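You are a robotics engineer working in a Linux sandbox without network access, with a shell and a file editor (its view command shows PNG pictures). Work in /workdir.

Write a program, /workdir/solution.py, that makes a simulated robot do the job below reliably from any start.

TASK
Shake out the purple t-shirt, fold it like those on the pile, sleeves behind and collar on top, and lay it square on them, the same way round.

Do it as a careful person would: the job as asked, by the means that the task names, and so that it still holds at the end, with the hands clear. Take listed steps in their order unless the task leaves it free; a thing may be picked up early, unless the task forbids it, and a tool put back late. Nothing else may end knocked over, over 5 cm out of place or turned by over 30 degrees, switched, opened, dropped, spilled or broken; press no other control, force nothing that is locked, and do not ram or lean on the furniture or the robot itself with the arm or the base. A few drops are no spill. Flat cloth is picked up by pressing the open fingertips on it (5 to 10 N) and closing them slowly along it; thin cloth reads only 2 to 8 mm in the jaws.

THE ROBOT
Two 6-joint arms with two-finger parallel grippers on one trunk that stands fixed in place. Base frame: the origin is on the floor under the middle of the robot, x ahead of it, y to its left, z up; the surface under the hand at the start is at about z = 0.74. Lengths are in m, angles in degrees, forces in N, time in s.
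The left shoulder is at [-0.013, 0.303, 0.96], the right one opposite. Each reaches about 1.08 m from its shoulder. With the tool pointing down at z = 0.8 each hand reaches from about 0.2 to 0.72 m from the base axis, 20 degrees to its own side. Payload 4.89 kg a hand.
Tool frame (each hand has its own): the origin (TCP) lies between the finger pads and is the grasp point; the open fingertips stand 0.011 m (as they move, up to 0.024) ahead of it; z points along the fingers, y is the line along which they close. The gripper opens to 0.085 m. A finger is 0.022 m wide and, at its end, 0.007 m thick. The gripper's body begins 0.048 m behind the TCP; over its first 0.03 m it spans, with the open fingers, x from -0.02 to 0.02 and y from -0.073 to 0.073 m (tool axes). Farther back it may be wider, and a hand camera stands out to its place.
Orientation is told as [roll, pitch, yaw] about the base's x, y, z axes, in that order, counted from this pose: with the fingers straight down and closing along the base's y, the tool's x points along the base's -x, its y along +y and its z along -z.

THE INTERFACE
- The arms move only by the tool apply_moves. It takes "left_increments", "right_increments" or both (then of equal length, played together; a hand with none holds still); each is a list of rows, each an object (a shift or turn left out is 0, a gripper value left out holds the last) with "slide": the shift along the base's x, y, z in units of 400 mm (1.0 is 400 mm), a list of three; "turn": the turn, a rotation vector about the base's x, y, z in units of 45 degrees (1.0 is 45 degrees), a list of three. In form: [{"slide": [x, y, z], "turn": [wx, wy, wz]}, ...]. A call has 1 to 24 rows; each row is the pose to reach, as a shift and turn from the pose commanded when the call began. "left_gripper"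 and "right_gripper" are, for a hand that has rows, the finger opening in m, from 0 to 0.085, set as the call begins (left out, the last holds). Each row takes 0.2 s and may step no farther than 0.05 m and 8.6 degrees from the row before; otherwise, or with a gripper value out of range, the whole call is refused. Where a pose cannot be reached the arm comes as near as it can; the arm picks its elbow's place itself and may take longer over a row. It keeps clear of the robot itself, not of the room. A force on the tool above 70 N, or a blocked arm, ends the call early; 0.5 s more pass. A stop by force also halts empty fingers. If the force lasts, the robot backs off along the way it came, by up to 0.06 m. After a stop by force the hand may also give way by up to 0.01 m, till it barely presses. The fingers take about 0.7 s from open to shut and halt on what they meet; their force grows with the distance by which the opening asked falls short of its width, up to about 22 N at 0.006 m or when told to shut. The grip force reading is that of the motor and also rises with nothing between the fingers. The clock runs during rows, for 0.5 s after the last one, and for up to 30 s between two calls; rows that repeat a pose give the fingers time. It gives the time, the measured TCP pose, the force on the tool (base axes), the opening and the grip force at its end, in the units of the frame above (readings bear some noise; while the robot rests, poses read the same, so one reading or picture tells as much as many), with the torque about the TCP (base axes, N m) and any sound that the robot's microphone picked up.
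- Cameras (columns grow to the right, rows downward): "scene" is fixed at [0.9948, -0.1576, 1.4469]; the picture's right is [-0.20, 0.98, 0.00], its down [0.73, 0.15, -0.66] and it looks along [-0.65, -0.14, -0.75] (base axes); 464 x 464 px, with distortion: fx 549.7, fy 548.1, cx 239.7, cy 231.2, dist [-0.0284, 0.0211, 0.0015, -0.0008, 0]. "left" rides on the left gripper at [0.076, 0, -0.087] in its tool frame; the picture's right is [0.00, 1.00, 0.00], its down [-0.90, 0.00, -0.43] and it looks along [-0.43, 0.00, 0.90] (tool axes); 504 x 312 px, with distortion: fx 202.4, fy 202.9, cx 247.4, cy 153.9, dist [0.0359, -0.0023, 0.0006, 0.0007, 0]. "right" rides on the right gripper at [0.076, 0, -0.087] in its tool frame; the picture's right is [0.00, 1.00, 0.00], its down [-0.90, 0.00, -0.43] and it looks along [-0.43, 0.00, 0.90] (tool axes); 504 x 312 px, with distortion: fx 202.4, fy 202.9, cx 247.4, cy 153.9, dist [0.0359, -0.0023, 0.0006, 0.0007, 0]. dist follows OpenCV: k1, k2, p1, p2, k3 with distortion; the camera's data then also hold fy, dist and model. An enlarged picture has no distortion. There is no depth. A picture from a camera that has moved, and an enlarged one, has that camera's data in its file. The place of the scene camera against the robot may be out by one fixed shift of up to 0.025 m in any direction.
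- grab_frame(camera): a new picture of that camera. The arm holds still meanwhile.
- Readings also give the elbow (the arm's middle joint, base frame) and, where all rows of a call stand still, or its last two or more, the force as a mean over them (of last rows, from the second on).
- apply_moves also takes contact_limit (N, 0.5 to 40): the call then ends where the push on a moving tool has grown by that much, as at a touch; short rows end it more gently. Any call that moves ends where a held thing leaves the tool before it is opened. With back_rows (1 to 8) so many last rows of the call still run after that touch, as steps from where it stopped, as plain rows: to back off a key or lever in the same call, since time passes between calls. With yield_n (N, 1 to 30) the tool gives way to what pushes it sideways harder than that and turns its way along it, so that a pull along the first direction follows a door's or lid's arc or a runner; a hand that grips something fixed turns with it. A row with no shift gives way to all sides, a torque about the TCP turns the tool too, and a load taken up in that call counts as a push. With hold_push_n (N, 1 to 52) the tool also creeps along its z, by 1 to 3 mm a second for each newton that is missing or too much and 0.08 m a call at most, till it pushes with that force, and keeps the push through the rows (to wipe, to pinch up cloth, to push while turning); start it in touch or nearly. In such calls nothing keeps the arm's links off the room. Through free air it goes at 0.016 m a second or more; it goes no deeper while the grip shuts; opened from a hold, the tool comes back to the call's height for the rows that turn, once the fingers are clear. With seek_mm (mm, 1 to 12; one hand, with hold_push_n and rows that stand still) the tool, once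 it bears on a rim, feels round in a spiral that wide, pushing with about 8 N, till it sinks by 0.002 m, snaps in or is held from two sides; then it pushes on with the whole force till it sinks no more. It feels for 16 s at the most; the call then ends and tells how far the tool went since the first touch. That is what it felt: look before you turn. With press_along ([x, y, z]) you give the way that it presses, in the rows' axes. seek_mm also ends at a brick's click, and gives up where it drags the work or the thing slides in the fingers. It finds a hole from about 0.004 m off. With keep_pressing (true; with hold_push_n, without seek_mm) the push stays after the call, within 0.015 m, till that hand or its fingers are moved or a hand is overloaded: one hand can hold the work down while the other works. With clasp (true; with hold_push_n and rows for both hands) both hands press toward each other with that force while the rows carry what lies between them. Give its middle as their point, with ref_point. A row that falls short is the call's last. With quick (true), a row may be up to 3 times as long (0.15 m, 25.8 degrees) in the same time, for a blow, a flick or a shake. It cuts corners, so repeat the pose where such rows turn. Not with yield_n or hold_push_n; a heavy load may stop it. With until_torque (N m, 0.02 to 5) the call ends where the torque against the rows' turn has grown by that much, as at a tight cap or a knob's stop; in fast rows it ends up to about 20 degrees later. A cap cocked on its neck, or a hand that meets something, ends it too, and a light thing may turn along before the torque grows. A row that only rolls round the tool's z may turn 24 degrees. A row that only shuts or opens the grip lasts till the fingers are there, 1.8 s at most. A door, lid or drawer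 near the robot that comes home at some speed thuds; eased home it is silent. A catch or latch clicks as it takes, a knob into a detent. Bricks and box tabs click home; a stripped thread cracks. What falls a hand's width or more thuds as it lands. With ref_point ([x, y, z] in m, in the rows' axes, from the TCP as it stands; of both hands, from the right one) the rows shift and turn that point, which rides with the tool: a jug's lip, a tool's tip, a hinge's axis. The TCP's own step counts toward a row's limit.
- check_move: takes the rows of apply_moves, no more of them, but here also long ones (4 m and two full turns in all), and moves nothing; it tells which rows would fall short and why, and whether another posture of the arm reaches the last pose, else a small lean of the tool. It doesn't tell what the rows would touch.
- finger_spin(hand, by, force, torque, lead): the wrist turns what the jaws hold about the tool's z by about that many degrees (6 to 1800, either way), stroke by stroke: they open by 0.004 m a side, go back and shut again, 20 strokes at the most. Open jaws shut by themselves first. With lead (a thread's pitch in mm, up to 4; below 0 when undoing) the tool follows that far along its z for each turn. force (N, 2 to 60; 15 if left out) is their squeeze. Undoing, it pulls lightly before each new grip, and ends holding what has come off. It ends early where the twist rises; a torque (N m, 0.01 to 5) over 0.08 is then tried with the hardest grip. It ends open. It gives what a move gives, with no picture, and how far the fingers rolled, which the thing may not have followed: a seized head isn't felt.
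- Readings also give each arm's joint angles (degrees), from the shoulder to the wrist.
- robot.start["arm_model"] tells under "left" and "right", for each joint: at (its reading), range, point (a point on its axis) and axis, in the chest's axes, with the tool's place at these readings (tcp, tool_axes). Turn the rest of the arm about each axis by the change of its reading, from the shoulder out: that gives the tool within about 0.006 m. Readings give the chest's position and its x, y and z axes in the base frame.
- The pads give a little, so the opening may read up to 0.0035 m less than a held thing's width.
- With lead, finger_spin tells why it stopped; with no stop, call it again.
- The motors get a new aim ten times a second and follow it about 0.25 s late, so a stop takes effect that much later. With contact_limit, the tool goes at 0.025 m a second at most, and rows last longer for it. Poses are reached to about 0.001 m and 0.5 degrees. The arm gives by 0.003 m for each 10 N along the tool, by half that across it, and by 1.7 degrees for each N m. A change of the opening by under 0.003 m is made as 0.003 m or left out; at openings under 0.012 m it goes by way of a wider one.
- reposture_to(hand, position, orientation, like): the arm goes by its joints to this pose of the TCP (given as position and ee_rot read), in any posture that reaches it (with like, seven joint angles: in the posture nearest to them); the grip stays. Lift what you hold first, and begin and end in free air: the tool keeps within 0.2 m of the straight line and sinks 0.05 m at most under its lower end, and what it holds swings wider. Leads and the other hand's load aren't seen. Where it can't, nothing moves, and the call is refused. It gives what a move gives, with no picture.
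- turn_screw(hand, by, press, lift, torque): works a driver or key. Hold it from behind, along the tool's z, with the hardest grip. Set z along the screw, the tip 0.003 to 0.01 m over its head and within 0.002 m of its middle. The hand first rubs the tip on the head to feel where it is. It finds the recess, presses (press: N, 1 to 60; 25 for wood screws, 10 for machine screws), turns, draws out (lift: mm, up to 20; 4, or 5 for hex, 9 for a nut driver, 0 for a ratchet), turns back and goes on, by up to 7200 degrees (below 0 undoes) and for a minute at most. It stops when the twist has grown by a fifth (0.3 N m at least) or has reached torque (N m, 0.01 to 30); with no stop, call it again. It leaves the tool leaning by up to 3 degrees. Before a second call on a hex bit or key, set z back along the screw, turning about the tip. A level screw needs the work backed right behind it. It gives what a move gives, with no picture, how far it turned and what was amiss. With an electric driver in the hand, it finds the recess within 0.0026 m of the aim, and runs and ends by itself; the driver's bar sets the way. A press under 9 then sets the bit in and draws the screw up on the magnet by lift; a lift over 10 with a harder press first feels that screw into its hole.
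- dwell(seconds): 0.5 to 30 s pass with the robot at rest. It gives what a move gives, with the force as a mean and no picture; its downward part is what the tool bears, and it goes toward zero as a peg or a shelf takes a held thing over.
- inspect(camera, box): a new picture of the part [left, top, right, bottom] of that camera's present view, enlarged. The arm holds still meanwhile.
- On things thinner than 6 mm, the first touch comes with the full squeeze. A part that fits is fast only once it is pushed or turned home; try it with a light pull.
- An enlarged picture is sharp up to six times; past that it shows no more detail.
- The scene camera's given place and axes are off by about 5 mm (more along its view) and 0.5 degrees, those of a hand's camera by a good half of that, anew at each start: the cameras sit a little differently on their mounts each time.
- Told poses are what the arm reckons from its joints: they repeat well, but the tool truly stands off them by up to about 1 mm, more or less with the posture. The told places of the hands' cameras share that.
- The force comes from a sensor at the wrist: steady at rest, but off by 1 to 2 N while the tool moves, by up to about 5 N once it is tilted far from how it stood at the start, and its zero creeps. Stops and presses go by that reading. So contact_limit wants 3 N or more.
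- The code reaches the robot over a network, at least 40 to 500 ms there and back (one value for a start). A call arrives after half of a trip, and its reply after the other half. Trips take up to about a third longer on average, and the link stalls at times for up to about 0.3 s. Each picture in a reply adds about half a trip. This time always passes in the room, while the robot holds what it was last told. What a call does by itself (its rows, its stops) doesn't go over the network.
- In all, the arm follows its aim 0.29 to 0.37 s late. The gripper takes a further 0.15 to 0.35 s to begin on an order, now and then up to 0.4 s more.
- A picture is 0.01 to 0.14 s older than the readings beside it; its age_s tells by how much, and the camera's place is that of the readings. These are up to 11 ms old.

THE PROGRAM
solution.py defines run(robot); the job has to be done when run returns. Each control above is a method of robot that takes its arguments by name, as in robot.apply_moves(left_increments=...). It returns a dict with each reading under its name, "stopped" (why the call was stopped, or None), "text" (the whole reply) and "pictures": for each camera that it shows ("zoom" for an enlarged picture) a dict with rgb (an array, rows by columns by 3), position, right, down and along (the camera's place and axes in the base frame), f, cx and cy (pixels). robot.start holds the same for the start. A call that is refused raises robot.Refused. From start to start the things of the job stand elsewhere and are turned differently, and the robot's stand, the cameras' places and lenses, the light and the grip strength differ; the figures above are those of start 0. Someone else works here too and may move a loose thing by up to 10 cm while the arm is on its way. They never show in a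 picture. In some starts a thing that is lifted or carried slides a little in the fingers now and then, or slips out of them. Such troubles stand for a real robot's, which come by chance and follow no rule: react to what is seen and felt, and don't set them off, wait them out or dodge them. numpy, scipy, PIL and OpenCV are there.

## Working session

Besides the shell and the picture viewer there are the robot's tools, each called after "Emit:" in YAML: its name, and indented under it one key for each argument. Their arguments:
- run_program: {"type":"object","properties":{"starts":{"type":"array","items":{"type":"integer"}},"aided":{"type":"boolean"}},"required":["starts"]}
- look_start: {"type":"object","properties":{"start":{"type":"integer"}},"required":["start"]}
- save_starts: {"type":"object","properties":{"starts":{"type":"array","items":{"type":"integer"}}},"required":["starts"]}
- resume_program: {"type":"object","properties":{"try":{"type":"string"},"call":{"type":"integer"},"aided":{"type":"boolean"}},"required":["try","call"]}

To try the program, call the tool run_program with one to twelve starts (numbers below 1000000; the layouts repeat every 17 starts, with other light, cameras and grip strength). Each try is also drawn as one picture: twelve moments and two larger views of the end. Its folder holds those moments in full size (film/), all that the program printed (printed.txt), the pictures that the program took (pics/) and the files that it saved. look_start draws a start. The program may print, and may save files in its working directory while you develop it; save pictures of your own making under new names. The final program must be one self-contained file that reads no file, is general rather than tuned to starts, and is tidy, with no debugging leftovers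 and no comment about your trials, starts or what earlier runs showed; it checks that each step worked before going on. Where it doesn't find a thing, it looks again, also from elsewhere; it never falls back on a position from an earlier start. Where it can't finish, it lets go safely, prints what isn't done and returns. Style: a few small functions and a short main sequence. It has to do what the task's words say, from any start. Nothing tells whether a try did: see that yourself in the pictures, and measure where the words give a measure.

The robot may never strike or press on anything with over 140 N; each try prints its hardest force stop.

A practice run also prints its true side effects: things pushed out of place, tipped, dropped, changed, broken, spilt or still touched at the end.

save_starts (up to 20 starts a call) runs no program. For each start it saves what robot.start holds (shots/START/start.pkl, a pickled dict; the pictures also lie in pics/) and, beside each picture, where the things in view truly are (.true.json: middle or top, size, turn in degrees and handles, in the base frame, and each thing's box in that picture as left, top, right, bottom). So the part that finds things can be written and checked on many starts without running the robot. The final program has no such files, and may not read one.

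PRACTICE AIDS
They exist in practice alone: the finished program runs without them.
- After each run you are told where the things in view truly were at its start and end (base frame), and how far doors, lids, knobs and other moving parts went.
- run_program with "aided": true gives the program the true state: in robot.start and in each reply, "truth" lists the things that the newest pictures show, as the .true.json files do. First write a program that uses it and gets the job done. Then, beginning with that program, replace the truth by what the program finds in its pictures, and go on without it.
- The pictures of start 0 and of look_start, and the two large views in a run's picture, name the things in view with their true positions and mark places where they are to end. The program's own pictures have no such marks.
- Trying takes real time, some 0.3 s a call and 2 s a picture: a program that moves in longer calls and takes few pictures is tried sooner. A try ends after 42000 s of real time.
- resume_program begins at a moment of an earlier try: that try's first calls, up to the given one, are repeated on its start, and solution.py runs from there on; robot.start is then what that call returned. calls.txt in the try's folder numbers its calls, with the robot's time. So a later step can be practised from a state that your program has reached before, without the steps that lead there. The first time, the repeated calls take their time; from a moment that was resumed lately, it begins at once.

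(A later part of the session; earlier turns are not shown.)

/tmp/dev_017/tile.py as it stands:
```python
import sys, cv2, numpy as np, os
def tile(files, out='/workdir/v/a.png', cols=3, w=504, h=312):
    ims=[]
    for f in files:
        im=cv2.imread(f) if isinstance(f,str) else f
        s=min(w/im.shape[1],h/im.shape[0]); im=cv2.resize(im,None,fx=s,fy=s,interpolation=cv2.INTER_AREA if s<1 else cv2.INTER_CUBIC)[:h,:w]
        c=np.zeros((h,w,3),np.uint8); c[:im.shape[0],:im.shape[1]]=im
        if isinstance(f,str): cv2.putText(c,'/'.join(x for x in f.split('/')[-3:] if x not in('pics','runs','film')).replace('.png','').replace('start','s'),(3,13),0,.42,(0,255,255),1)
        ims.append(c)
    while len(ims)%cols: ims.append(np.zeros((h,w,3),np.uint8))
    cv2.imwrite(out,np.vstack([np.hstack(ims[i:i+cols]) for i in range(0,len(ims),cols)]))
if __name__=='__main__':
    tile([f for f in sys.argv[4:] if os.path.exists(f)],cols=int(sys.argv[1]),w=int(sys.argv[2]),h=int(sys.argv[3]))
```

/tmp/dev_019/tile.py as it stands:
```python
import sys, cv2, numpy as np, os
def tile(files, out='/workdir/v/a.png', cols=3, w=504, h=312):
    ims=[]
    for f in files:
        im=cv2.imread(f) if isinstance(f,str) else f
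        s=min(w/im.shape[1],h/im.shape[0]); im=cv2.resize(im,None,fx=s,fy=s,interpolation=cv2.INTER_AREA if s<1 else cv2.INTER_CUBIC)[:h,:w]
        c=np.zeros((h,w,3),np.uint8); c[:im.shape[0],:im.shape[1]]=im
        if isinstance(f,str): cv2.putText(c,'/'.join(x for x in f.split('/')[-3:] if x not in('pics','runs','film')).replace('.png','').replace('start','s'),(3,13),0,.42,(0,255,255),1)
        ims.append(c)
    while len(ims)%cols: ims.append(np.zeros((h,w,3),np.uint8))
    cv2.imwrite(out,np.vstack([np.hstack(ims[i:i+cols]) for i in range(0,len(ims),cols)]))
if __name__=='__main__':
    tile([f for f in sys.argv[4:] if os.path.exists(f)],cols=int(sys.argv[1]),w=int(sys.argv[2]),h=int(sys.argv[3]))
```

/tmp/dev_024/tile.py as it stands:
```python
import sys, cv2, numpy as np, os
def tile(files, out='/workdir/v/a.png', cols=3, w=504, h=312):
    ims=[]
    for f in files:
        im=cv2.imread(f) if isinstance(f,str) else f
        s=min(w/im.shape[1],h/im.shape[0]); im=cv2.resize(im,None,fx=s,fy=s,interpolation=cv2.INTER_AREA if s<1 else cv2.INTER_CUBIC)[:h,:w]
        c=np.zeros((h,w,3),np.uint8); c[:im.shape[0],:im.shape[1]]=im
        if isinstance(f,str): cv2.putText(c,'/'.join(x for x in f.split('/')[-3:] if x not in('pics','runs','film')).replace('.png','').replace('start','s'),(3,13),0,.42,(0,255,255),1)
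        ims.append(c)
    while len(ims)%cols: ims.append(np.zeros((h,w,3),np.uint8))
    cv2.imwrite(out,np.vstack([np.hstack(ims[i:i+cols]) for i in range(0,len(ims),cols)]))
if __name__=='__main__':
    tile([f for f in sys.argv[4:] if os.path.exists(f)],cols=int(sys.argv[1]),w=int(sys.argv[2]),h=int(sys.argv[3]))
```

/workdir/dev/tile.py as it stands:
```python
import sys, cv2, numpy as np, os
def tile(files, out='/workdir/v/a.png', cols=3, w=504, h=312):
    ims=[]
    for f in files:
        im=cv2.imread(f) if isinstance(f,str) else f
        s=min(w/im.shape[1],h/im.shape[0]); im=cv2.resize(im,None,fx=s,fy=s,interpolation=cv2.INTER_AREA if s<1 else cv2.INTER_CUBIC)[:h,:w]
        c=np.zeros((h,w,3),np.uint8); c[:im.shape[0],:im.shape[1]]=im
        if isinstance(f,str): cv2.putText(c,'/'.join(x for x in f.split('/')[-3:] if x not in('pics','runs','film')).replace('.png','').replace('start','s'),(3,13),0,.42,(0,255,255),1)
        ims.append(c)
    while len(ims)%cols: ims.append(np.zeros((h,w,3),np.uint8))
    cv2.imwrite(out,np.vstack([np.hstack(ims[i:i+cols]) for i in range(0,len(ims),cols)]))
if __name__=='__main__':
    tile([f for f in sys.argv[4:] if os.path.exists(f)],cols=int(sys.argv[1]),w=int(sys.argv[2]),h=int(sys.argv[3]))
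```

```bash
cd /workdir; cat dev/c4_fold.py; cat dev/hook.py; cat dev/b.py
```

```text
# ---------------------------------------------------------------- folding

FOLD_LINE = 0.091


def arc(start, end, top, height, lean):
    """A way that turns cloth over from one point to another."""
    return [waypoint(start + k * (end - start), 0.004 + k * height + top * (1 - abs(2 * k - 1) ** 1.5),
                     k * lean * unit(end - start)) for k in np.arange(1, 7) / 6]


def follow(arms, table, cloth, frame, side):
    """Looks at the shirt again and finds its frame by the part of the outline that was left alone."""
    still = frame.local(cloth.outline[::4])
    still = still[side * still[:, 0] < 0.04]
    now = table.find_shirt(arms, frame.world([0, LENGTH / 2]), 0.008)
    shifts = [0, now.points.mean(0) - cloth.points.mean(0)]
    frames = [fit(now, Frame(frame.origin + shift, frame.angle), still) for shift in shifts]
    frame = min(frames, key=lambda found: abs(gaps(now, found, still)).mean())
    if abs(gaps(now, frame, still)).mean() > 0.008:
        raise Spoiled("the shirt slid out of shape")
    return now, frame


def flap_spot(cloth, frame, side, zone):
    """Where to take hold of a side's hem corner or sleeve, and how far that part sticks out over the fold line."""
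    points = frame.local(cloth.outline) * [side, 1]
    points = points[points[:, 1] < 0.14] if zone == "hem" else points[points[:, 1] >= 0.22]
    excess = points[:, 0].max() - FOLD_LINE
    if zone == "hem":
        points = points[points[:, 0] > FOLD_LINE + 0.5 * excess] if excess > 0 else points
        return points[np.argmax(points @ [1, -0.7])] + [-0.01, 0.012], excess
    return points[points[:, 0] > FOLD_LINE + excess - 0.012].mean(0) - [0.01, 0], excess


def plan_side_fold(table, frame, side, spots, layer, bite):
    """Turns the cloth at these spots, given as if on the left side, over that side's fold line."""
    def way(point):
        x, y = frame.local(point) * [side, 1]
        mirror, top = 2 * FOLD_LINE + 0.01 - x, 0.7 * (x - FOLD_LINE)
        if y < 0.15:
            return arc(point, frame.world([side * min(mirror, 0.06), 0.012]), max(top, 0.03), 0.014, 10)
        reach, least = (0.06, 0.03) if len(spots) == 2 else (0.03, 0.075)
        return arc(point, frame.world([side * min(mirror, reach), y]), max(top, least), 0.024 + 0.01 * layer, 30)

    return plan_carry([(frame.world([side * x, y]), -side * frame.x) for x, y in spots],
                      lambda hands, held: [(0, [way(point) for point in held])], table.relief, bite)


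def fold_sides(arms, table, cloth, frame):
    """Folds both sides with their sleeves onto the back; gives what is seen then, and the frame."""
    for layer, side in enumerate(sorted((1, -1), key=lambda side: side * frame.x @ table.frame.y)):
        bite = 0.03
        for zones in (["hem", "sleeve"], ["sleeve"], ["hem"], ["sleeve"], ["hem"]):
            spots, excesses = zip(*[flap_spot(cloth, frame, side, zone) for zone in zones])
            plan = plan_side_fold(table, frame, side, spots, layer, bite) if min(excesses) > 0.02 else None
            if plan:
                bite = bite if arms.carry(plan, stroke=0.02) else 0.042
                cloth, frame = follow(arms, table, cloth, frame, side)
        if max(flap_spot(cloth, frame, side, zone)[1] for zone in ("hem", "sleeve")) > 0.035:
            raise Spoiled("a side would not stay folded in")
    return cloth, frame


def strip_frame(cloth, frame):
    """The frame of a shirt whose sides are folded in, from the middles of its two ends."""
    x, y = frame.local(cloth.points).T
    ends = [frame.world([np.percentile(x[abs(y - y.min() - place) < 0.03], [2, 98]).mean(), y.min() + place]) for place in (0.06, 0.34)]
    frame = Frame(ends[0], angle(ends[1] - ends[0]))
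    return Frame(frame.world([0, np.percentile(frame.local(cloth.points)[:, 1], 1) - 0.004]), frame.angle)


def plan_half_fold(table, frame, spots, length):
    def way(point):
        x, y = frame.local(point)
        return arc(point, frame.world([x, 2 * (length - V["package"]) - 0.014 - y]), V["half_top"], V["half_z"], V["half_lean"])

    return plan_carry([(frame.world(spot), frame.y) for spot in spots],
                      lambda hands, held: [(0, [way(point) for point in held])], table.relief, V["half_bite"])


def fold_in_half(arms, table, cloth, frame):
    """Brings the hem over toward the shoulders; gives what is seen then, and the frame."""
    for depth in V["half_depth"] + np.array([0, 0.006, 0.012]):
        frame = strip_frame(cloth, frame)
        x, y = frame.local(cloth.points).T
        plans = (plan_half_fold(table, frame, [[place, y[abs(x - place) < 0.011].min() + depth] for place in (half, -half)], y.max())
                 for half in (0.066, 0.074))
        held = arms.carry(next(filter(None, plans), None), thickness=0.004, force=8, stroke=V["half_stroke"])
        cloth = table.find_shirt(arms, frame.world([0, LENGTH * (0.72 if held else 0.5)]), 0.014)
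        length = np.ptp(frame.local(cloth.outline)[:, 1])
        if length < 0.28:
            return cloth, frame
        if length < np.ptp(y) - 0.04:
            break
    raise Spoiled("the shirt could not be folded in half")


# ---------------------------------------------------------------- laying it on the pile

def plan_at_fold(table, package, size, places, bite, ways):
    """Takes the folded shirt by these places on its fold and follows one of ways(held points in its frame)."""
    spots = [(package.world([x, bite / 2 - 0.006 - size[1] / 2]), package.y) for x in places]
    return plan_carry(spots, lambda hands, held: ways(package.local(held)), table.relief, bite)


def plan_hang(table, package, size, turn_over, places, bite, beyond):
    """Lifts the folded shirt till it hangs, sets its collar on the pile's far end and lays it down from there."""
    def way(x, y, turn):
        pile, hang, low = table.pile, size[1] / 2 - y, PILE_HEIGHT + 0.025
        base, top = level(table.relief, package.world([x, y])), low + 1.02 * hang
        lifted, over = package.world([0, y + 0.1]), pile.world([0, y + beyond + hang])
        points = [waypoint(package.world([x, y + ahead]), height) for ahead, height in ((0.03, base + 0.07), (0.07, 0.18), (0.1, top))]
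        points += [waypoint(lifted + k * (over - lifted) + x * heading(package.angle + 90 + k * turn), top, turn=k * turn)
                   for k in (1 / 3, 2 / 3, 1)]
        return points + [waypoint(pile.world([-x if turn_over else x, y + beyond + short * hang]), low + high * hang,
                                  -V["stack_lean"] * (1 - 0.7 * short) * pile.y, turn)
                         for short, high in V["hang"]]

    def ways(held):
        least = wrap(table.pile.angle - package.angle + 180 * turn_over)
        for turn in [least] + [least - 360 * np.sign(least)] * int(abs(least) > 130):
            yield abs(turn) / 4, [way(x, y, turn) for x, y in held]

    return plan_at_fold(table, package, size, places, bite, ways)


def plan_tug(table, package, size):
    """Takes the shirt on the pile by the corners of its fold, pulls them apart and draws it square."""
    def way(x, y):
        start, end = package.world([x, y]), table.pile.world([x + 0.006 * np.sign(x), y - 0.011])
        return [waypoint(start, 0.085), waypoint((start + end) / 2, 0.085, -20 * table.pile.y), waypoint(end, 0.064, -35 * table.pile.y)]

    return plan_at_fold(table, package, size, np.array([1, -1]) * (size[0] / 2 - 0.02), 0.04, lambda held: [(0, [way(x, y) for x, y in held])])


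def overhang(table, cloth):
    """How far the shirt reaches out over the pile's edges: [[right, near], [left, far]]."""
    return np.percentile(table.pile.local(cloth.points), [0.7, 99.3], axis=0) * [[-1], [1]] - PILE_SIZE / 2


def untidiness(cloth):
    """How far a folded shirt is off a smooth rectangle of the pile's size with its print in the middle; 1 is the limit."""
    package, size = rectangle(cloth)
    sticking_out = (abs(package.local(cloth.outline)) - size / 2).max()
    off_centre = abs(package.local(cloth.emblem)[:, 0].mean()) if shows_print(cloth) else 1
    return np.r_[abs(size - PILE_SIZE + 0.008) / 0.025, (1 - cloth.area / size.prod()) / 0.12, sticking_out / 0.02, off_centre / 0.025]


def stack(arms, table, cloth, frame):
    """Turns the folded shirt over onto the pile and draws it square there."""
    table.find_pile(arms)
    for _ in range(5):
        package, size = rectangle(cloth, frame.angle)
        x, y = table.pile.local(package.origin)
        turn_over, on_pile = not shows_print(cloth), max(abs(x), abs(y)) < 0.1
        square = abs(overhang(table, cloth)).max() < V["edge"] and abs(wrap(package.angle - table.pile.angle)) < 5
        if not turn_over and untidiness(cloth).max() > (V["tidy"] if square else 2 * V["tidy"]):
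            raise Spoiled("the folded shirt is not neat")
        if square and not turn_over:
            return
        plan = plan_tug(table, package, size) if on_pile and not turn_over and y > -0.005 else None
        if plan:
            held = arms.carry(plan, thickness=0.016, force=9, stroke=-0.02)
        else:
            plan = (V["two"] and plan_hang(table, package, size, turn_over, np.array([1, -1]) * (size[0] / 2 - 0.022), V["two_bite"], V["two_beyond"])
                    or plan_hang(table, package, size, turn_over, [0], V["one_bite"], V["one_beyond"]))
            held = arms.carry(plan, thickness=0.014, force=12, stroke=-V["stack_stroke"], slow_from=7)
        if held or on_pile:
            cloth = table.find_shirt(arms, table.pile.origin, PILE_HEIGHT + 0.01, height=0.36)
            table.track_pile(arms, cloth)
        else:
            cloth = table.find_shirt(arms, package.origin, 0.014)
    raise Spoiled("the folded shirt could not be laid square on the pile")


def fold_and_stack(arms, table):
    """Does the whole job, starting over from the shaking out where a step has spoilt the shirt."""
    table.folding_places = {side: folding_places(table, side) for side in (1, -1)}
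    while True:
        try:
            cloth, frame = shake_out(arms, table)
            cloth, frame = fold_sides(arms, table, cloth, frame)
            cloth, frame = fold_in_half(arms, table, cloth, frame)
            return stack(arms, table, cloth, frame)
        except Spoiled as reason:
            if arms.reading["clock"] > V["last_start"]:
                raise
            print("Starting over:", reason)


def run(robot):
    arms = Arms(robot)
    try:
        fold_and_stack(arms, Table(arms))
    except (Unfinished, robot.Refused) as reason:
        print("Not done:", reason)
    arms.travel({}, opening=0.085)


# ================= development hook
import sys, time, traceback
V = dict(package=0.228, half_top=0.135, half_z=0.03, half_bite=0.036, half_lean=30, half_depth=0.012, half_stroke=0.025,
         hang=[(0.95, 0.86), (0.62, 0.70), (0.31, 0.42), (0.125, 0.19), (0, 0)], stack_lean=40, stack_stroke=0.02, edge=0.016,
         two=True, two_bite=0.05, two_beyond=-0.012, one_bite=0.06, one_beyond=0.01, tidy=1.3, last_start=0, cap=520)
_log = open("log.txt", "w"); _poses = open("poses.txt", "w"); _S = SimpleNamespace(k=0, arms=None, pic=None, truth=None, tag="", cpu=time.process_time())
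def _r(x): return np.round(np.asarray(x, float), 3).tolist()
def say(*a):
    print(f"{_S.arms.reading['clock']:6.1f}" if _S.arms else "", *a, file=_log, flush=True)
class _Robot:
    def __init__(s, r): s.r, s.start, s.n, s.Refused = r, r.start, 0, r.Refused
    def apply_moves(s, **a):
        out = s.r.apply_moves(**a); s.n += 1
        if out["stopped"]: say("   STOP", s.n, str(out["stopped"])[:150])
        for l in out.get("text", "").split("\n"):
            if "as far as" in l or "short" in l: say("   SHORT", s.n, l[:220])
        print(s.n, out["clock"], len(a.get("left_increments") or a["right_increments"]), *[k for k in ("quick", "hold_push_n") if k in a], *[(h[0], _r(out[h + "_position"]), out[h + "_ee_rot"], out[h + "_gripper_width"], out.get(h + "_joint angles")) for h in SIDE], file=_poses, flush=True)
        f = max(np.linalg.norm(out[h + "_ft_force"]) for h in SIDE)
        if f > 20: say("   FORCE", s.n, round(f))
        return out
    def grab_frame(s, **a):
        if _S.arms.reading["clock"] > V["cap"] and a["camera"] != "scene" and not _S.arms.holding(["left"]) and not _S.arms.holding(["right"]): V["cap"] = 1e9; raise Unfinished("cap")
        out = s.r.grab_frame(**a); s.n += 1; _S.pic = out["pictures"][a["camera"]]; _S.truth = out.get("truth"); return out
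def _ortho(p, c, z, half=.33, res=.0015, frame=None):
    g = np.stack(np.meshgrid(np.arange(half, -half, -res), np.arange(half, -half, -res)), -1)
    ray = np.dstack([Frame(c, frame or 0).world(g), np.full(g.shape[:2], TABLE + z)]) - p["position"]
    d = np.maximum(ray @ p["along"], 1e-3); x, y = ray @ p["right"] / d, ray @ p["down"] / d
    k1, k2, p1, p2, k3 = p.get("dist", np.zeros(5)); r2 = np.minimum(x * x + y * y, 4); q = 1 + r2 * (k1 + r2 * k2)
    return cv2.remap(np.ascontiguousarray(p["rgb"]), np.float32(p["f"] * x * q + p["cx"]), np.float32(p.get("fy", p["f"]) * y * q + p["cy"]), cv2.INTER_CUBIC)[..., ::-1]
def peek(arms):
    say("  peek call", arms.robot.n)
    for c in ("scene", "left", "right"):
        cv2.imwrite(f"p{_S.k:02d}_{arms.robot.n}_{c}.png", np.asarray(arms.robot.grab_frame(camera=c)["pictures"][c]["rgb"])[..., ::-1])
    return True
def _wrap(name, after=None, owner=None):
    f = getattr(owner, name) if owner else globals()[name]
    def g(*a, **k):
        if name in _TAGS: _S.tag = _TAGS[name]; say(name, "call", _S.arms.robot.n)
        out = f(*a, **k)
        if after: after(out, *a, **k)
        return out
    setattr(owner, name, g) if owner else globals().__setitem__(name, g)
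_TAGS = dict(draw_out="draw", lay_by_tips="tips", lay_by_hem="hem", fold_sides="side", fold_in_half="half", plan_tug="tug", plan_hang="placed")
def _found(c, arms, colour, centre, level, height=None):
    if colour == "purple":
        _S.k += 1; cv2.imwrite(f"v{_S.k:02d}_{_S.tag}.png", _ortho(_S.pic, c.points.mean(0), level))
    t = [t for t in _S.truth or [] if "shirt" in t["name"] and (colour in t["name"] or "pink" in t["name"] and _S.tag in ("placed", "tug"))]
    say("  see", colour, _S.k, "call", arms.robot.n, _r(c.points.mean(0)), "area", round(c.area, 4), "emblem", round(len(c.emblem) * .04), "whole", c.whole, *[{k: v for k, v in x.items() if k not in ("name", "box")} for x in t[:2]])
    if colour == "purple" and _S.tag in ("placed", "tug", "half"):
        cv2.imwrite(f"w{_S.k:02d}_{_S.tag}.png", _ortho(_S.pic, _S.table.pile.origin if _S.tag != "half" else c.points.mean(0), level, .18, .0008, _S.table.pile.angle))
def _plan(p, spots, *a, **k):
    if any(f.name == "sequel" for f in traceback.extract_stack()): return
    cpu = time.process_time(); _S.cpu, d = cpu, cpu - _S.cpu
    say("  plan", _r([s[0] for s in spots]), p and (round(p.cost), [(_r(n.origin), round(n.angle)) for n in p.note]), "cpu", round(d, 1))
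    for h, path in (p.paths.items() if p else []):
        say("     ", h, "closing", round(p.pinches[h].closing), "from", _r(path[0]), "to", _r(path[-1]), "leans", np.round(norm(path[:, 3:5])).astype(int).tolist())
def _pinched(ok, arms, plan, *a):
    say("  pinch", ok, *[(h, arms.reading[h + "_gripper_width"], _r((arms.pose(h) - plan.paths[h][0])[:3]), _r(arms.reading[h + "_ft_force"])) for h in plan.paths])
_release = Arms.release
def _rel(self, plan, *a, **k):
    say("  release", *[(h, self.reading[h + "_gripper_width"], _r((self.pose(h) - p[-1])[:3])) for h, p in plan.paths.items()]); return _release(self, plan, *a, **k)
Arms.release = _rel
for _n in _TAGS: _wrap(_n)
_wrap("find", _found); _wrap("plan_carry", _plan); _wrap("pinch", _pinched, Arms)
_wrap("travel", lambda ok, arms, goals, *a, **k: ok or say("   TRAVEL FAILED", {h: (_r(g), _r(arms.pose(h))) for h, g in goals.items()}), Arms)
_wrap("find_hem", lambda o, c: say("  hem", o[0] and (_r(o[0].origin), round(o[0].angle)), round(o[1], 4)))
_wrap("plan_travel", lambda o, *a: (o.tight > .04 or len(o.route) > 4) and say("   route", len(o.route), "tight", round(o.tight, 3), "cost", round(o.cost)))
_wrap("strip_frame", lambda o, c, f: say("  strip", _r(o.origin), round(o.angle, 1), [_r(np.percentile(p[abs(p[:, 1] - y) < .01, 0], [0, 100])) for p in [o.local(c.points)] for y in (.02, .1, .2, .3, .37) if (abs(p[:, 1] - y) < .01).any()]))
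_wrap("flat_frame", lambda o, c, h, k: say("  flat", o and (_r(o.origin), round(o.angle)), _r(np.ptp(h.local(c.outline), axis=0))))
_wrap("rectangle", lambda o, c, *a: say("  rect", _r(o[0].origin), round(o[0].angle, 1), _r(o[1]), "extent", _r([o[0].local(c.outline).min(0), o[0].local(c.outline).max(0)])))
_wrap("flap_spot", lambda o, c, f, s, z: o[1] > .02 and say("  flap", s, z, _r(o[0]), round(o[1], 3)))
_wrap("follow", lambda o, *a: say("  frame", _r(o[1].origin), round(o[1].angle, 1)))
_wrap("set_pile", lambda o, t, a, f: (setattr(_S, "table", t), say("  pile", _r(f.origin), round(f.angle, 1))), Table)
_wrap("untidiness", lambda o, *a: say("  untidy", np.round(o, 2).tolist()))
_wrap("overhang", lambda o, *a: say("  overhang", _r(o)))
_init = Arms.__init__
def _ini(self, robot): _init(self, robot); _S.arms = self
Arms.__init__ = _ini
_run = run
def run(robot):
    sc = robot.start["pictures"].get("scene")
    V.update(VARIANTS.get(str(round(float(sc["f"]) + float(sc["position"][0]), 3)), {}) if sc else {}); say(V)
    try: globals().get("experiment", _run)(_Robot(robot))
    except Exception:
        say(traceback.format_exc()); print("CRASH", traceback.format_exc()[-300:])
    say("end")
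import sys; sys.path.insert(0,'/workdir/dev'); import mk
F=['c1_arms.py','c2_see.py','c3_spread.py','c4_fold.py','hook.py']
def build(V={},extra=[]): mk.build(F+extra,V)
if __name__=='__main__': build()
```

```bash
cd /workdir; ls runs | grep 025; cat dev/vs.py dev/ws.py dev/seq.py dev/tb.py dev/mocks.sh; cat dev/mk.py
```

```text
025_start31
025_start36
025_start39
025_start43
025_start45
025_start47
025_start49
025_start55
025_start58
025_start61
025_start63
025_start91
import sys,glob; sys.path.insert(0,'/workdir/dev')
from tile import *
run=sys.argv[1]; cols=int(sys.argv[2]); w=int(sys.argv[3]); rows=[]; skip=int(sys.argv[4])
for s in sys.argv[5:]:
    fs=sorted(glob.glob(f'/workdir/runs/{run}_start{s}/**/v[0-9]*.png',recursive=True))[skip:][-cols:] if skip<0 else sorted(glob.glob(f'/workdir/runs/{run}_start{s}/**/v[0-9]*.png',recursive=True))[skip:skip+cols]
    for f in fs:
        im=cv2.imread(f); im=np.clip(im*(200/max(60,np.percentile(im,90))),0,255).astype(np.uint8); cv2.putText(im,s+' '+os.path.basename(f)[1:-4],(3,18),0,.65,(0,0,255),2); rows.append(im)
    rows+=[np.zeros((w,w,3),np.uint8)]*(-len(fs)%cols)
tile(rows,cols=cols,w=w,h=w)
"""close-ups of half fold and stacking: ws.py RUN COLS W starts..."""
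import sys,glob; sys.path.insert(0,'/workdir/dev')
from tile import *
run=sys.argv[1]; cols=int(sys.argv[2]); w=int(sys.argv[3]); rows=[]
for s in sys.argv[4:]:
    fs=sorted(glob.glob(f'/workdir/runs/{run}_start{s}/w[0-9]*.png'))[-cols:]
    for f in fs:
        im=cv2.imread(f); im=np.clip(im*(215/max(60,np.percentile(im,90))),0,255).astype(np.uint8); cv2.putText(im,s+' '+os.path.basename(f)[1:-4],(3,24),0,.9,(0,0,255),2)
        if 'half' not in f:
            for x in range(-118,119,12):
                for y in (-143,143): cv2.circle(im,(225+x,225+y),1,(0,255,0),-1)
            for y in range(-143,144,12):
                for x in (-118,118): cv2.circle(im,(225+x,225+y),1,(0,255,0),-1)
        rows.append(im)
    rows+=[np.zeros((w,w,3),np.uint8)]*(-len(fs)%cols)
tile(rows,cols=cols,w=w,h=w)
"""fixed-frame views of the folding steps: seq.py RUN W starts..."""
import sys,glob,re; sys.path.insert(0,'/workdir/dev')
import geo; from tile import *
run=sys.argv[1]; W=int(sys.argv[2]); ims=[]; cols=int(sys.argv[3])
for s in sys.argv[4:]:
    d=f'/workdir/runs/{run}_start{s}'; log=open(d+'/log.txt').read().split('\n')
    i=[k for k,l in enumerate(log) if 'fold_sides' in l][0]
    m=[re.search(r'flat \(\[(.*), (.*)\], (.*?)\)',l) for l in log[:i] if 'flat ([' in l][-1]; o=np.array([float(m[1]),float(m[2])]); a=np.radians(float(m[3]))
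    y=np.array([np.cos(a),np.sin(a)]); x=np.array([-y[1],y[0]])
    ks=[int(re.search(r'see purple (\d+)',l)[1]) for l in log[:i] if 'see purple' in l][-1]
    calls=[int(re.search(r'call (\d+)',l)[1]) for l in log if 'see purple' in l][ks-1:]
    frames=[k+1 for k,l in enumerate(open(d+'/calls.txt')) if 'grab_frame' in l]; fs=sorted(f for f in glob.glob(d+'/pics/*.png') if '000_' not in f)
    n=0
    for c in calls[:cols]:
        p=geo.load(fs[frames.index(c)]); g=np.stack(np.meshgrid(np.arange(.23,-.23,-.001),np.arange(.48,-.05,-.001)),-1)
        P=o+g[...,:1]*x+g[...,1:]*y; uv=np.nan_to_num(geo.project(p,np.dstack([P,np.full(g.shape[:2],.748)]))).astype(np.float32)
        im=cv2.remap(p['rgb'],uv[...,0],uv[...,1],cv2.INTER_CUBIC)[...,::-1].copy(); im=np.clip(im*(225/max(60,np.percentile(im,90))),0,255).astype(np.uint8)
        for q in (-92,92):
            for yy in range(0,530,20): cv2.line(im,(230+q,yy),(230+q,yy+4),(0,255,0),1)
        cv2.line(im,(0,480),(460,480),(0,255,0),1); cv2.putText(im,f'{s} c{c}',(3,18),0,.65,(0,0,255),2); ims.append(im); n+=1
    ims+=[np.zeros_like(im)]*(cols-n)
tile(ims,cols=cols*max(1,2000//(W*cols)),w=W,h=int(W*53/46))
"""load the current build and a surveyed table of layout k (cached)"""
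import sys, os, glob, pickle, time, numpy as np, importlib.util
sys.path.insert(0,'/workdir/dev'); import geo; from lay import L; from surv import survey
os.makedirs('/tmp/mock/tb',exist_ok=True); os.chdir('/tmp/mock/tb')
src=open('/workdir/solution.py').read(); src=src[:src.index('_log = open')]
import types; m=types.ModuleType('m'); exec(src,m.__dict__)
def table(k):
    d,P=survey(k)
    t=m.Table.__new__(m.Table); v=m.overhead(P[0],.01); c=m.garment(v,v.purple&v.seen); t.shirt_at=c.points.mean(0); t.frame=m.table_edge(v,t.shirt_at); t.read(P[1:])
    pk=L[k]['folded pink t-shirt']; f=m.Frame(pk['centre'][:2],pk['yaw']+90); t.set_pile(types.SimpleNamespace(),f)
    return t
export OMP_NUM_THREADS=1; cd /workdir
(for k in "$@"; do python3 dev/mock2.py $k; done > /tmp/m1.txt 2>&1 ) & ( for k in "$@"; do python3 dev/mock2.py $k up; done > /tmp/m2.txt 2>&1); wait; cat /tmp/m1.txt /tmp/m2.txt | tr -d "'" | sort -n -s -k1,1
import pickle
def key(k):
    sc=pickle.load(open(f'/workdir/shots/{k}/start.pkl','rb'))['pictures']['scene']; return str(round(float(sc['f'])+float(sc['position'][0]),3))
def build(files,V):
    D={key(k):dict(v,start=k) for k,v in V.items()}; assert len(D)==len(V)
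    open('/workdir/solution.py','w').write(''.join(open('/workdir/dev/'+f).read() for f in files)+'VARIANTS = '+repr(D)+'\n'); print(list(V))
```

```bash
cd /workdir; python3 dev/ws.py 025 8 240 31 63 45 55 47 49 36 43 39 61; ls dev
```

```text
b.py
c1_arms.py
c2_see.py
c3_spread.py
c4_fold.py
col.py
e1.py
e2.py
e3.py
e4.py
e5.py
e6.py
e7.py
fitc.py
fitc2.py
fitc3.py
fitc4.py
geo.py
heaps.py
hook.py
lay.py
lib0.py
lib1.py
lib2.py
mk.py
mk5.py
mock0.py
mock1.py
mock2.py
mocks.sh
ov.py
ov2.py
seq.py
surv.py
t_flat.py
t_hem.py
t_place.py
t_reach.py
t_rel.py
t_survey.py
t_tub.py
t_wall.py
t_why.py
t_why2.py
t_why3.py
tb.py
tile.py
tops.py
vs.py
ws.py
x1.py
x2.py
x3.py
```

View /workdir/v/a.png

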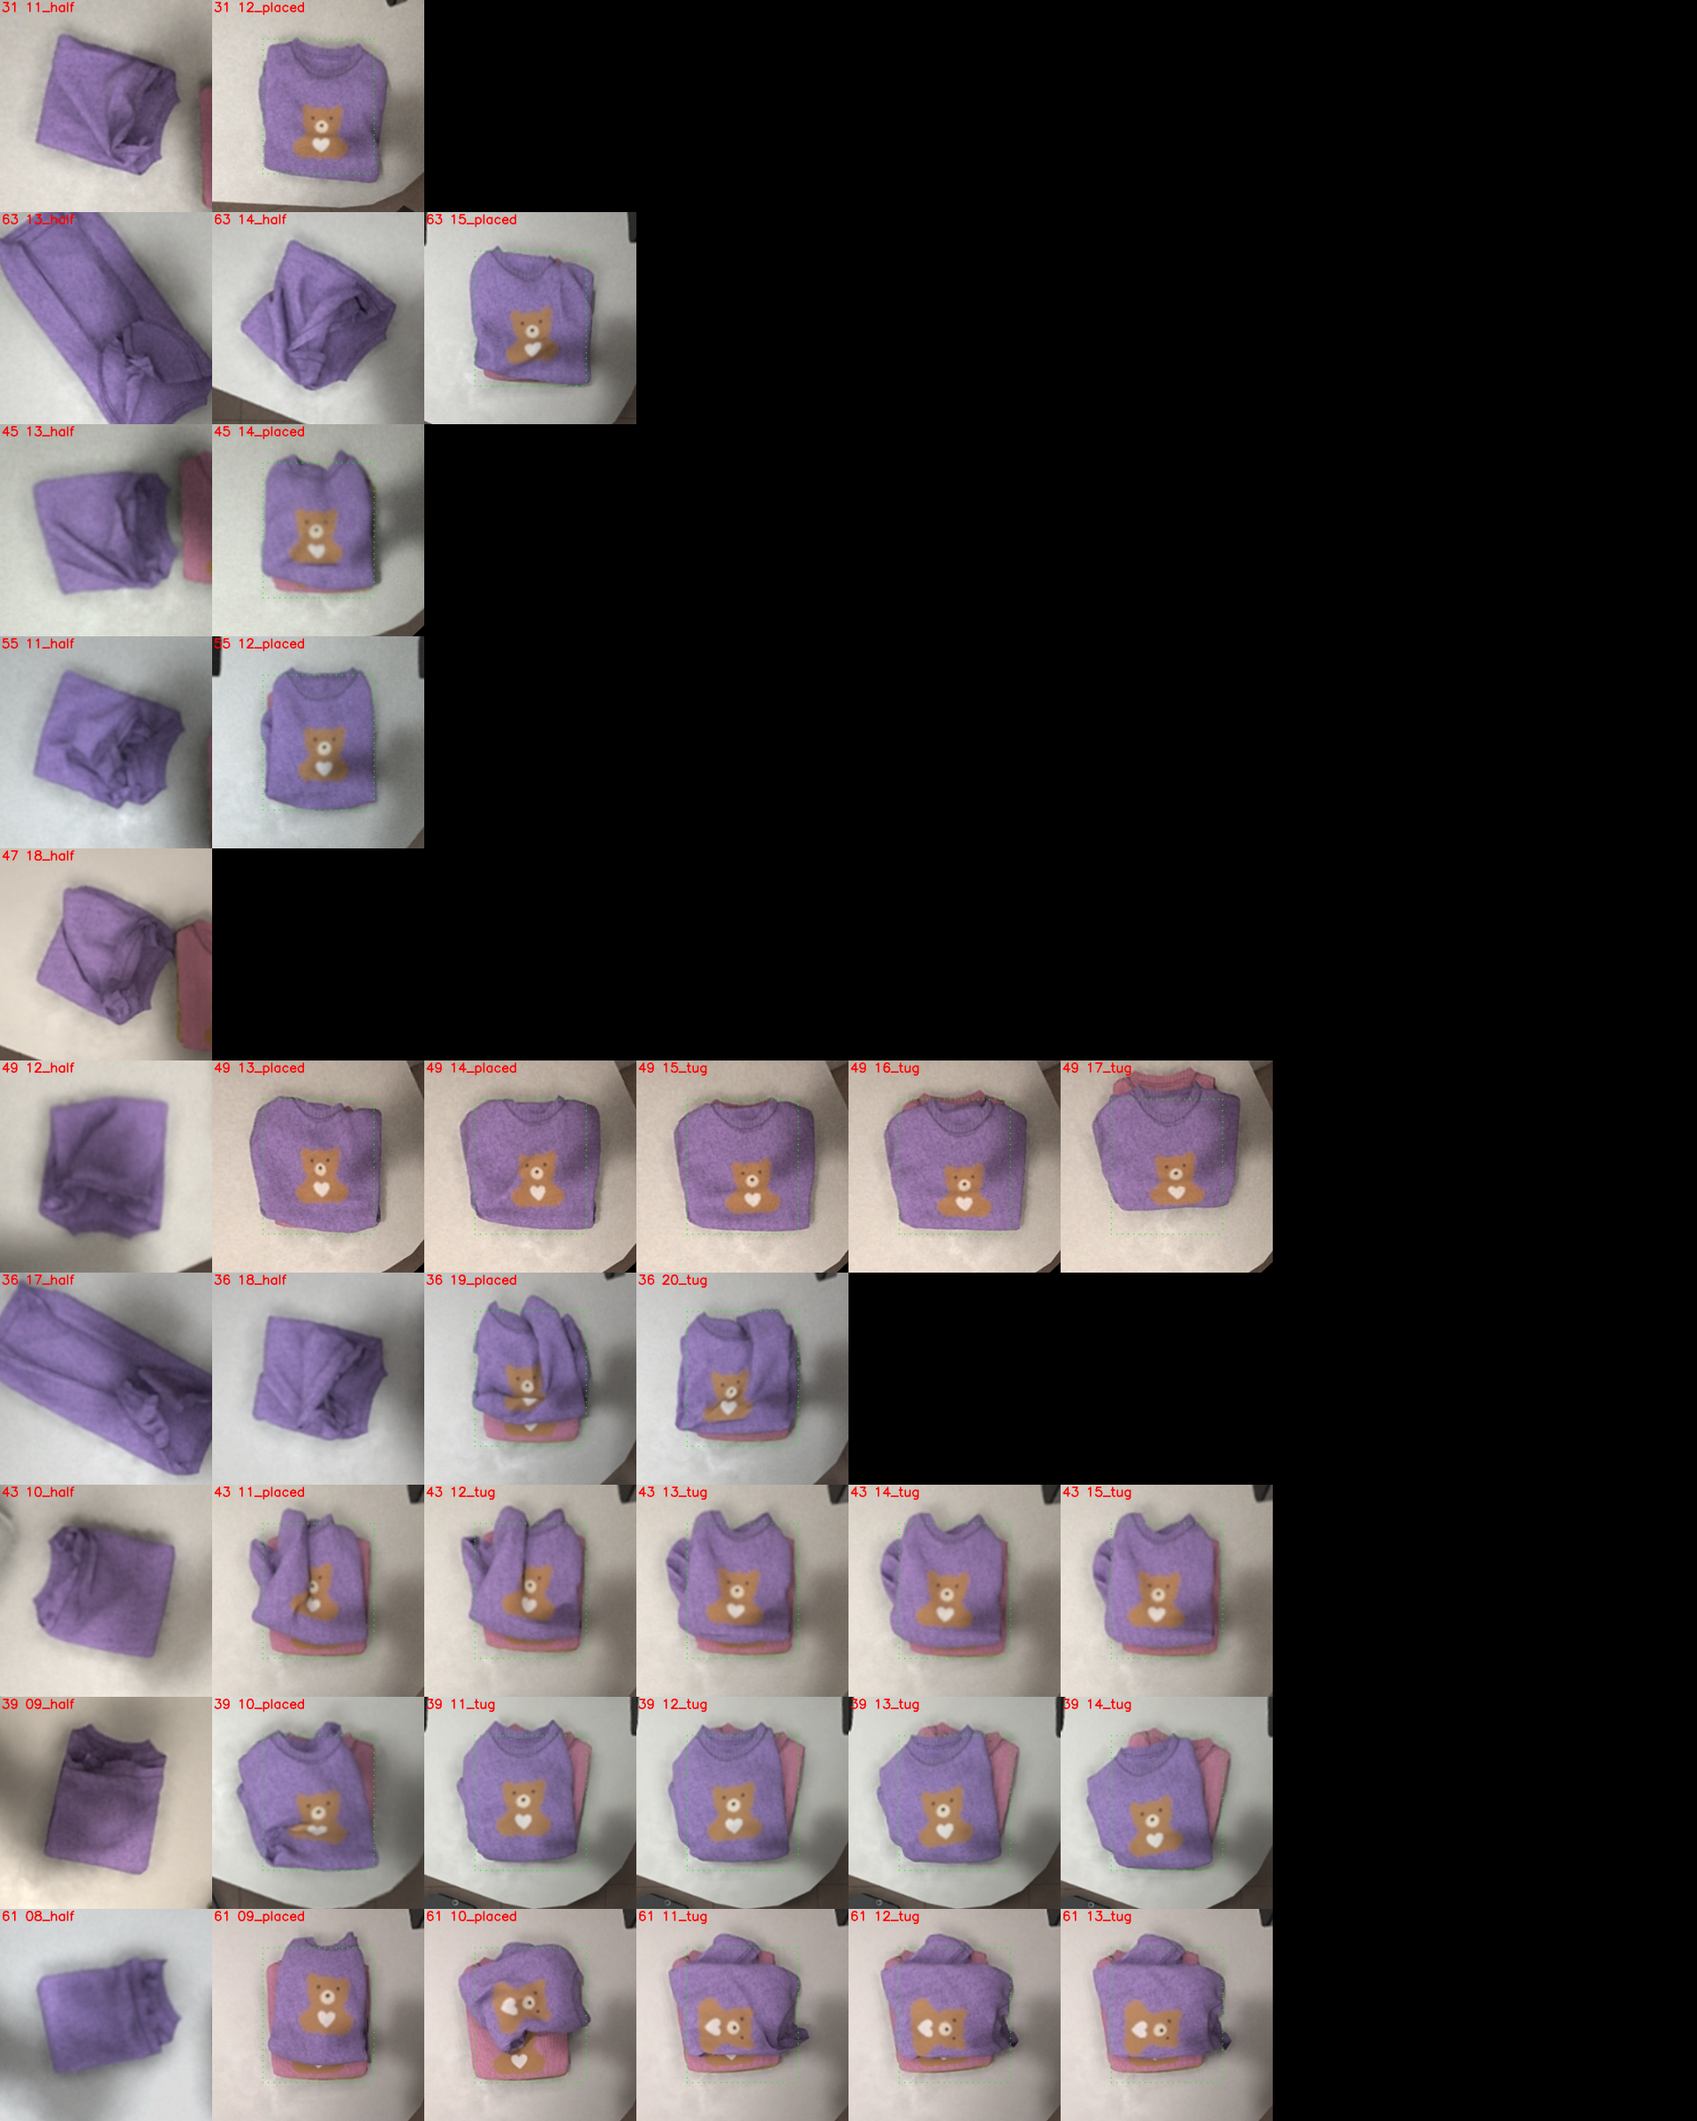

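```bash
cd /workdir; cat dev/t_place.py; cat dev/lay.py | head -30; cat dev/surv.py; cat dev/mock2.py; cat dev/tile.py
```

```text
from tb import *
for k in map(int,sys.argv[1:]):
    t=table(k); t0=time.time()
    fp=m.mirrored(m.polyline((0, -0.05), (0.09, -0.05), (0.175, -0.025), (0.175, 0.2), (0.225, 0.32), (0.07, 0.425), (0, 0.425), spacing=0.06))
    def cost(where,degrees):
        x=.135; total=m.either_way(where([x,0]),where([-x,0]))
        total=np.minimum(*[m.pair_strain(where([s*x,0]),where([-s*x,0]))+m.pair_strain(where([s*x,.475]),where([-s*x,.475]),.54) for s in (1,-1)])
        halving = np.min([sum(m.pair_strain(where([x, y]), where([-x, y])) for y in (-0.02, 0.39)) for x in (0.07, -0.07)], 0)
        sides = sum(np.minimum(m.either_way(where([0.15 * side, 0]), where([0.21 * side, 0.32])), 30) for side in (1, -1))
        return total+halving+sides
    print('layout',k,'pile',round(m.wrap(t.pile.angle-t.frame.angle)))
    for c,f in sorted(m.placements(t,fp,cost)[:12],key=lambda o:m.wrap(o[1].angle-t.frame.angle)):
        fr=m.Frame(f.world([0,-.015]),f.angle)
        hs=[m.plan_half_fold(t,m.Frame(fr.world([d,0]),fr.angle),[[.066,.42],[-.066,.42]]) for d in (.025,0,-.025)]
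        ss=[m.plan_side_fold(t,fr,s,[[.149,.012],[.205,.32]]) for s in (1,-1)]
        cr=m.at(t.crowding,f.world(fp))
        print(f'  {m.wrap(f.angle-t.frame.angle):5.0f}',t.frame.local(f.origin).round(2),'cost',round(c),'crowd',cr.max().round(3),'half',[h and round(h.cost) for h in hs],'sides',[h and round(h.cost) for h in ss])
    print('time',time.time()-t0)
import json,glob,numpy as np
L={}
for k in range(17):
    T={}
    for f in glob.glob(f'/workdir/shots/{k}/pics/*.true.json'):
        for t in json.load(open(f))['things']: T[t['name']]=t
    L[k]=T
if __name__=='__main__':
  for k,T in L.items():
    p=T.get('folded pink t-shirt'); h=T.get('purple t-shirt'); tub=[v for n,v in T.items() if 'tub' in n]
    if not p: print(k,'no pile',list(T)); continue
    c=np.array(p['centre'][:2]); a=np.radians(p['yaw']+90); v=np.array([np.cos(a),np.sin(a)]); e=np.array([-v[1],v[0]])
    out=[]
    for B in (np.array([.06,.42]),np.array([.06,-.42])):
        out.append([round(float(np.linalg.norm(c+x*.085*e+y*.10*v-B)),2) for x,y in ((1,-1),(1,0),(1,1),(-1,-1),(-1,1))])
    print(k,c,round(np.degrees(a)),'L NL,ML,FL,NR,FR',out[0],'R',out[1],'heap',h and h['centre'][:2],'tub',tub and tub[0]['centre'][:2])
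import glob,re,geo
def survey(k):
    """the folder of the newest run of layout k, and its first look and three survey pictures"""
    d=[d for d in sorted(glob.glob('/workdir/runs/0[12]*_start*')) if int(d.split('start')[1])%17==k and d.split('/')[-1][:3] not in('010','013','014','015','020','021','022') and d.split('/')[-1][:3]<'023' and len(glob.glob(d+'/pics/*.png'))>8][-1]
    P=[geo.load(f) for f in sorted(f for f in glob.glob(d+'/pics/*.png') if '000_' not in f)[:8]]
    if d.split('/')[-1][:3] in('011','012'): return d,[P[0],P[3],P[1],P[4]]
    c=int(re.search(r'see purple 1 call (\d+)',open(d+'/log.txt').read())[1]); n=[k+1 for k,l in enumerate(open(d+'/calls.txt')) if 'grab_frame' in l].index(c)
    return d,P[n:n+4]
"""kinematic mock: real survey pictures, then a scripted drawn shirt; checks planners and bugs"""
import sys, os, glob, pickle, json, time, numpy as np, cv2, importlib.util
sys.path.insert(0,'/workdir/dev'); import geo, mock1; from lay import L
from scipy.spatial.transform import Rotation as Rot
FLAT=mock1.FLAT; R0=mock1.R0
k=int(sys.argv[1]); os.makedirs(f'/tmp/mock/{k}{"u"*(len(sys.argv)>2)}',exist_ok=True); os.chdir(f'/tmp/mock/{k}{"u"*(len(sys.argv)>2)}')
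sp=importlib.util.spec_from_file_location('m','/workdir/solution.py'); m=importlib.util.module_from_spec(sp); sp.loader.exec_module(m)
from surv import survey; d,P=survey(k)
pk=L[k]['folded pink t-shirt']; PILE=m.Frame(pk['centre'][:2],pk['yaw']+90); RECT=np.array([(.09,-.11),(.09,.11),(-.09,.11),(-.09,-.11)])
W=dict(poly=None,frame=None,bear=None,q=list(P))
class Robot(mock1.Robot):
    def apply_moves(s,**a): return dict(super().apply_moves(**a),stopped=None,text='')
    def grab_frame(s,camera):
        if camera=='scene': return dict(pictures={camera:s.start['pictures'][camera]})
        if W['q']: return dict(pictures={camera:W['q'].pop(0)})
        p=dict(s.start['pictures'][camera]); R=Rot.from_euler('xyz',s.st[camera+'_ee_rot'],degrees=True).as_matrix()@R0
        p.update(position=s.st[camera+'_position']+R@[.076,0,-.087],right=R@[0,1,0],down=R@[-.903,0,-.43],along=R@[-.43,0,.903])
        im=np.full((312,504,3),170,np.uint8)
        def draw(f,q,z,c):
            q=np.vstack([np.linspace(a,b,8) for a,b in zip(q,np.roll(q,-1,0))])
            cv2.fillPoly(im,[np.nan_to_num(geo.project(p,np.c_[f.world(q),np.full(len(q),.74+z)])).round().astype(np.int32)],c)
        B=RECT*.3+[0,-.06]; draw(PILE,RECT,.03,(200,110,150)); draw(PILE,B,.03,(200,130,60))
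        if W['poly'] is None:
            if m._S.tag=='' and W.get('pile'): return dict(pictures={camera:P[0]})
            W['pile']=1
        else:
            z=.06 if m._S.tag in('placed','tug') else .008; draw(W['frame'],W['poly'],z,(135,100,180))
            if W['bear'] is not None: draw(W['frame'],B+W['bear'],z,(200,130,60))
        p['rgb']=im; return dict(pictures={camera:p})
def after(name,fn):
    f=getattr(m,name)
    def g(*a,**k):
        t=time.time(); o=f(*a,**k); fn(o,*a); (not o or time.time()-t>5) and print(f'{name}:{bool(o)}:{time.time()-t:.0f}s',end=' '); return o
    setattr(m,name,g)
def drawn(o,*a):
    if o: W.update(frame=o,poly=np.array([(0,-.03),(.04,.02),(.09,.2),(.06,.36),(0,.47),(-.07,.35),(-.05,.2),(-.03,.02)]),bear=None)
def tips(o,*a):
    if o: W.update(frame=m.Frame(o.world([0,.33]),o.angle+180),poly=np.minimum(FLAT,[1,.36]),bear=np.array([0,.25]) if len(sys.argv)>2 and len(a)<5 else None)
def hem(o,*a):
    if o: W.update(frame=m.Frame(o.world([0,-.015]),o.angle),poly=FLAT*[1,1]-np.outer(FLAT[:,0]*(abs(FLAT[:,0])>.22),[.1,0]),bear=None); print('lay',round(m.wrap(o.angle-a[1].frame.angle)),a[1].frame.local(o.origin).round(2),end=' ')
after('draw_out',drawn); after('lay_by_tips',tips); after('lay_by_hem',hem)
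_c=m.Arms.carry
def carry(s,plan,*a,**k):
    o=_c(s,plan,*a,**k); t=m._S.tag
    if t in('side','half','tug','placed'): print(t,plan and (''.join(h[0] for h in plan.paths),round(plan.cost))+((round(list(plan.paths.values())[0][-1,5]-list(plan.paths.values())[0][0,5]),[int(m.norm(p[-1,3:5])) for p in plan.paths.values()]) if t in('tug','placed') else ()),end=' ')
    if o and t=='side':
        q=np.vstack([np.linspace(a,b,6) for a,b in zip(W['poly'],np.roll(W['poly'],-1,0))]) if len(W['poly'])<20 else W['poly']
        for p in plan.pinches.values():
            x,y=W['frame'].local(p.spot); side=np.sign(x); z=(q[:,1]<.17) if y<.16 else q[:,1]>=.17; q[z&(side*q[:,0]>.092),0]=side*.092
        W['poly']=q
    if o and t=='half': W.update(frame=m.Frame(W['frame'].world([0,.32]),W['frame'].angle),poly=RECT*[1,1.1],bear=None)
    if o and t=='tug': W.update(frame=PILE)
    if o and t=='placed': W.update(frame=m.Frame(PILE.world([0,.025 if len(plan.paths)==1 else 0]),PILE.angle),poly=RECT,bear=np.zeros(2))
    return o
m.Arms.carry=carry
r=Robot(int(d.split('start')[1]) if os.path.exists('/workdir/shots/'+d.split('start')[1]) else k,None); r.start['pictures']={c:geo.load(f'{d}/pics/000_{c}.png') for c in ('scene','left','right')}
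print(k,end=' '); m.run(r); print('clock',r.st['clock'])
import sys, cv2, numpy as np, os
def tile(files, out='/workdir/v/a.png', cols=3, w=504, h=312):
    ims=[]
    for f in files:
        im=cv2.imread(f) if isinstance(f,str) else f
        s=min(w/im.shape[1],h/im.shape[0]); im=cv2.resize(im,None,fx=s,fy=s,interpolation=cv2.INTER_AREA if s<1 else cv2.INTER_CUBIC)[:h,:w]
        c=np.zeros((h,w,3),np.uint8); c[:im.shape[0],:im.shape[1]]=im
        if isinstance(f,str): cv2.putText(c,'/'.join(x for x in f.split('/')[-3:] if x not in('pics','runs','film')).replace('.png','').replace('start','s'),(3,13),0,.42,(0,255,255),1)
        ims.append(c)
    while len(ims)%cols: ims.append(np.zeros((h,w,3),np.uint8))
    cv2.imwrite(out,np.vstack([np.hstack(ims[i:i+cols]) for i in range(0,len(ims),cols)]))
if __name__=='__main__':
    tile([f for f in sys.argv[4:] if os.path.exists(f)],cols=int(sys.argv[1]),w=int(sys.argv[2]),h=int(sys.argv[3]))
```

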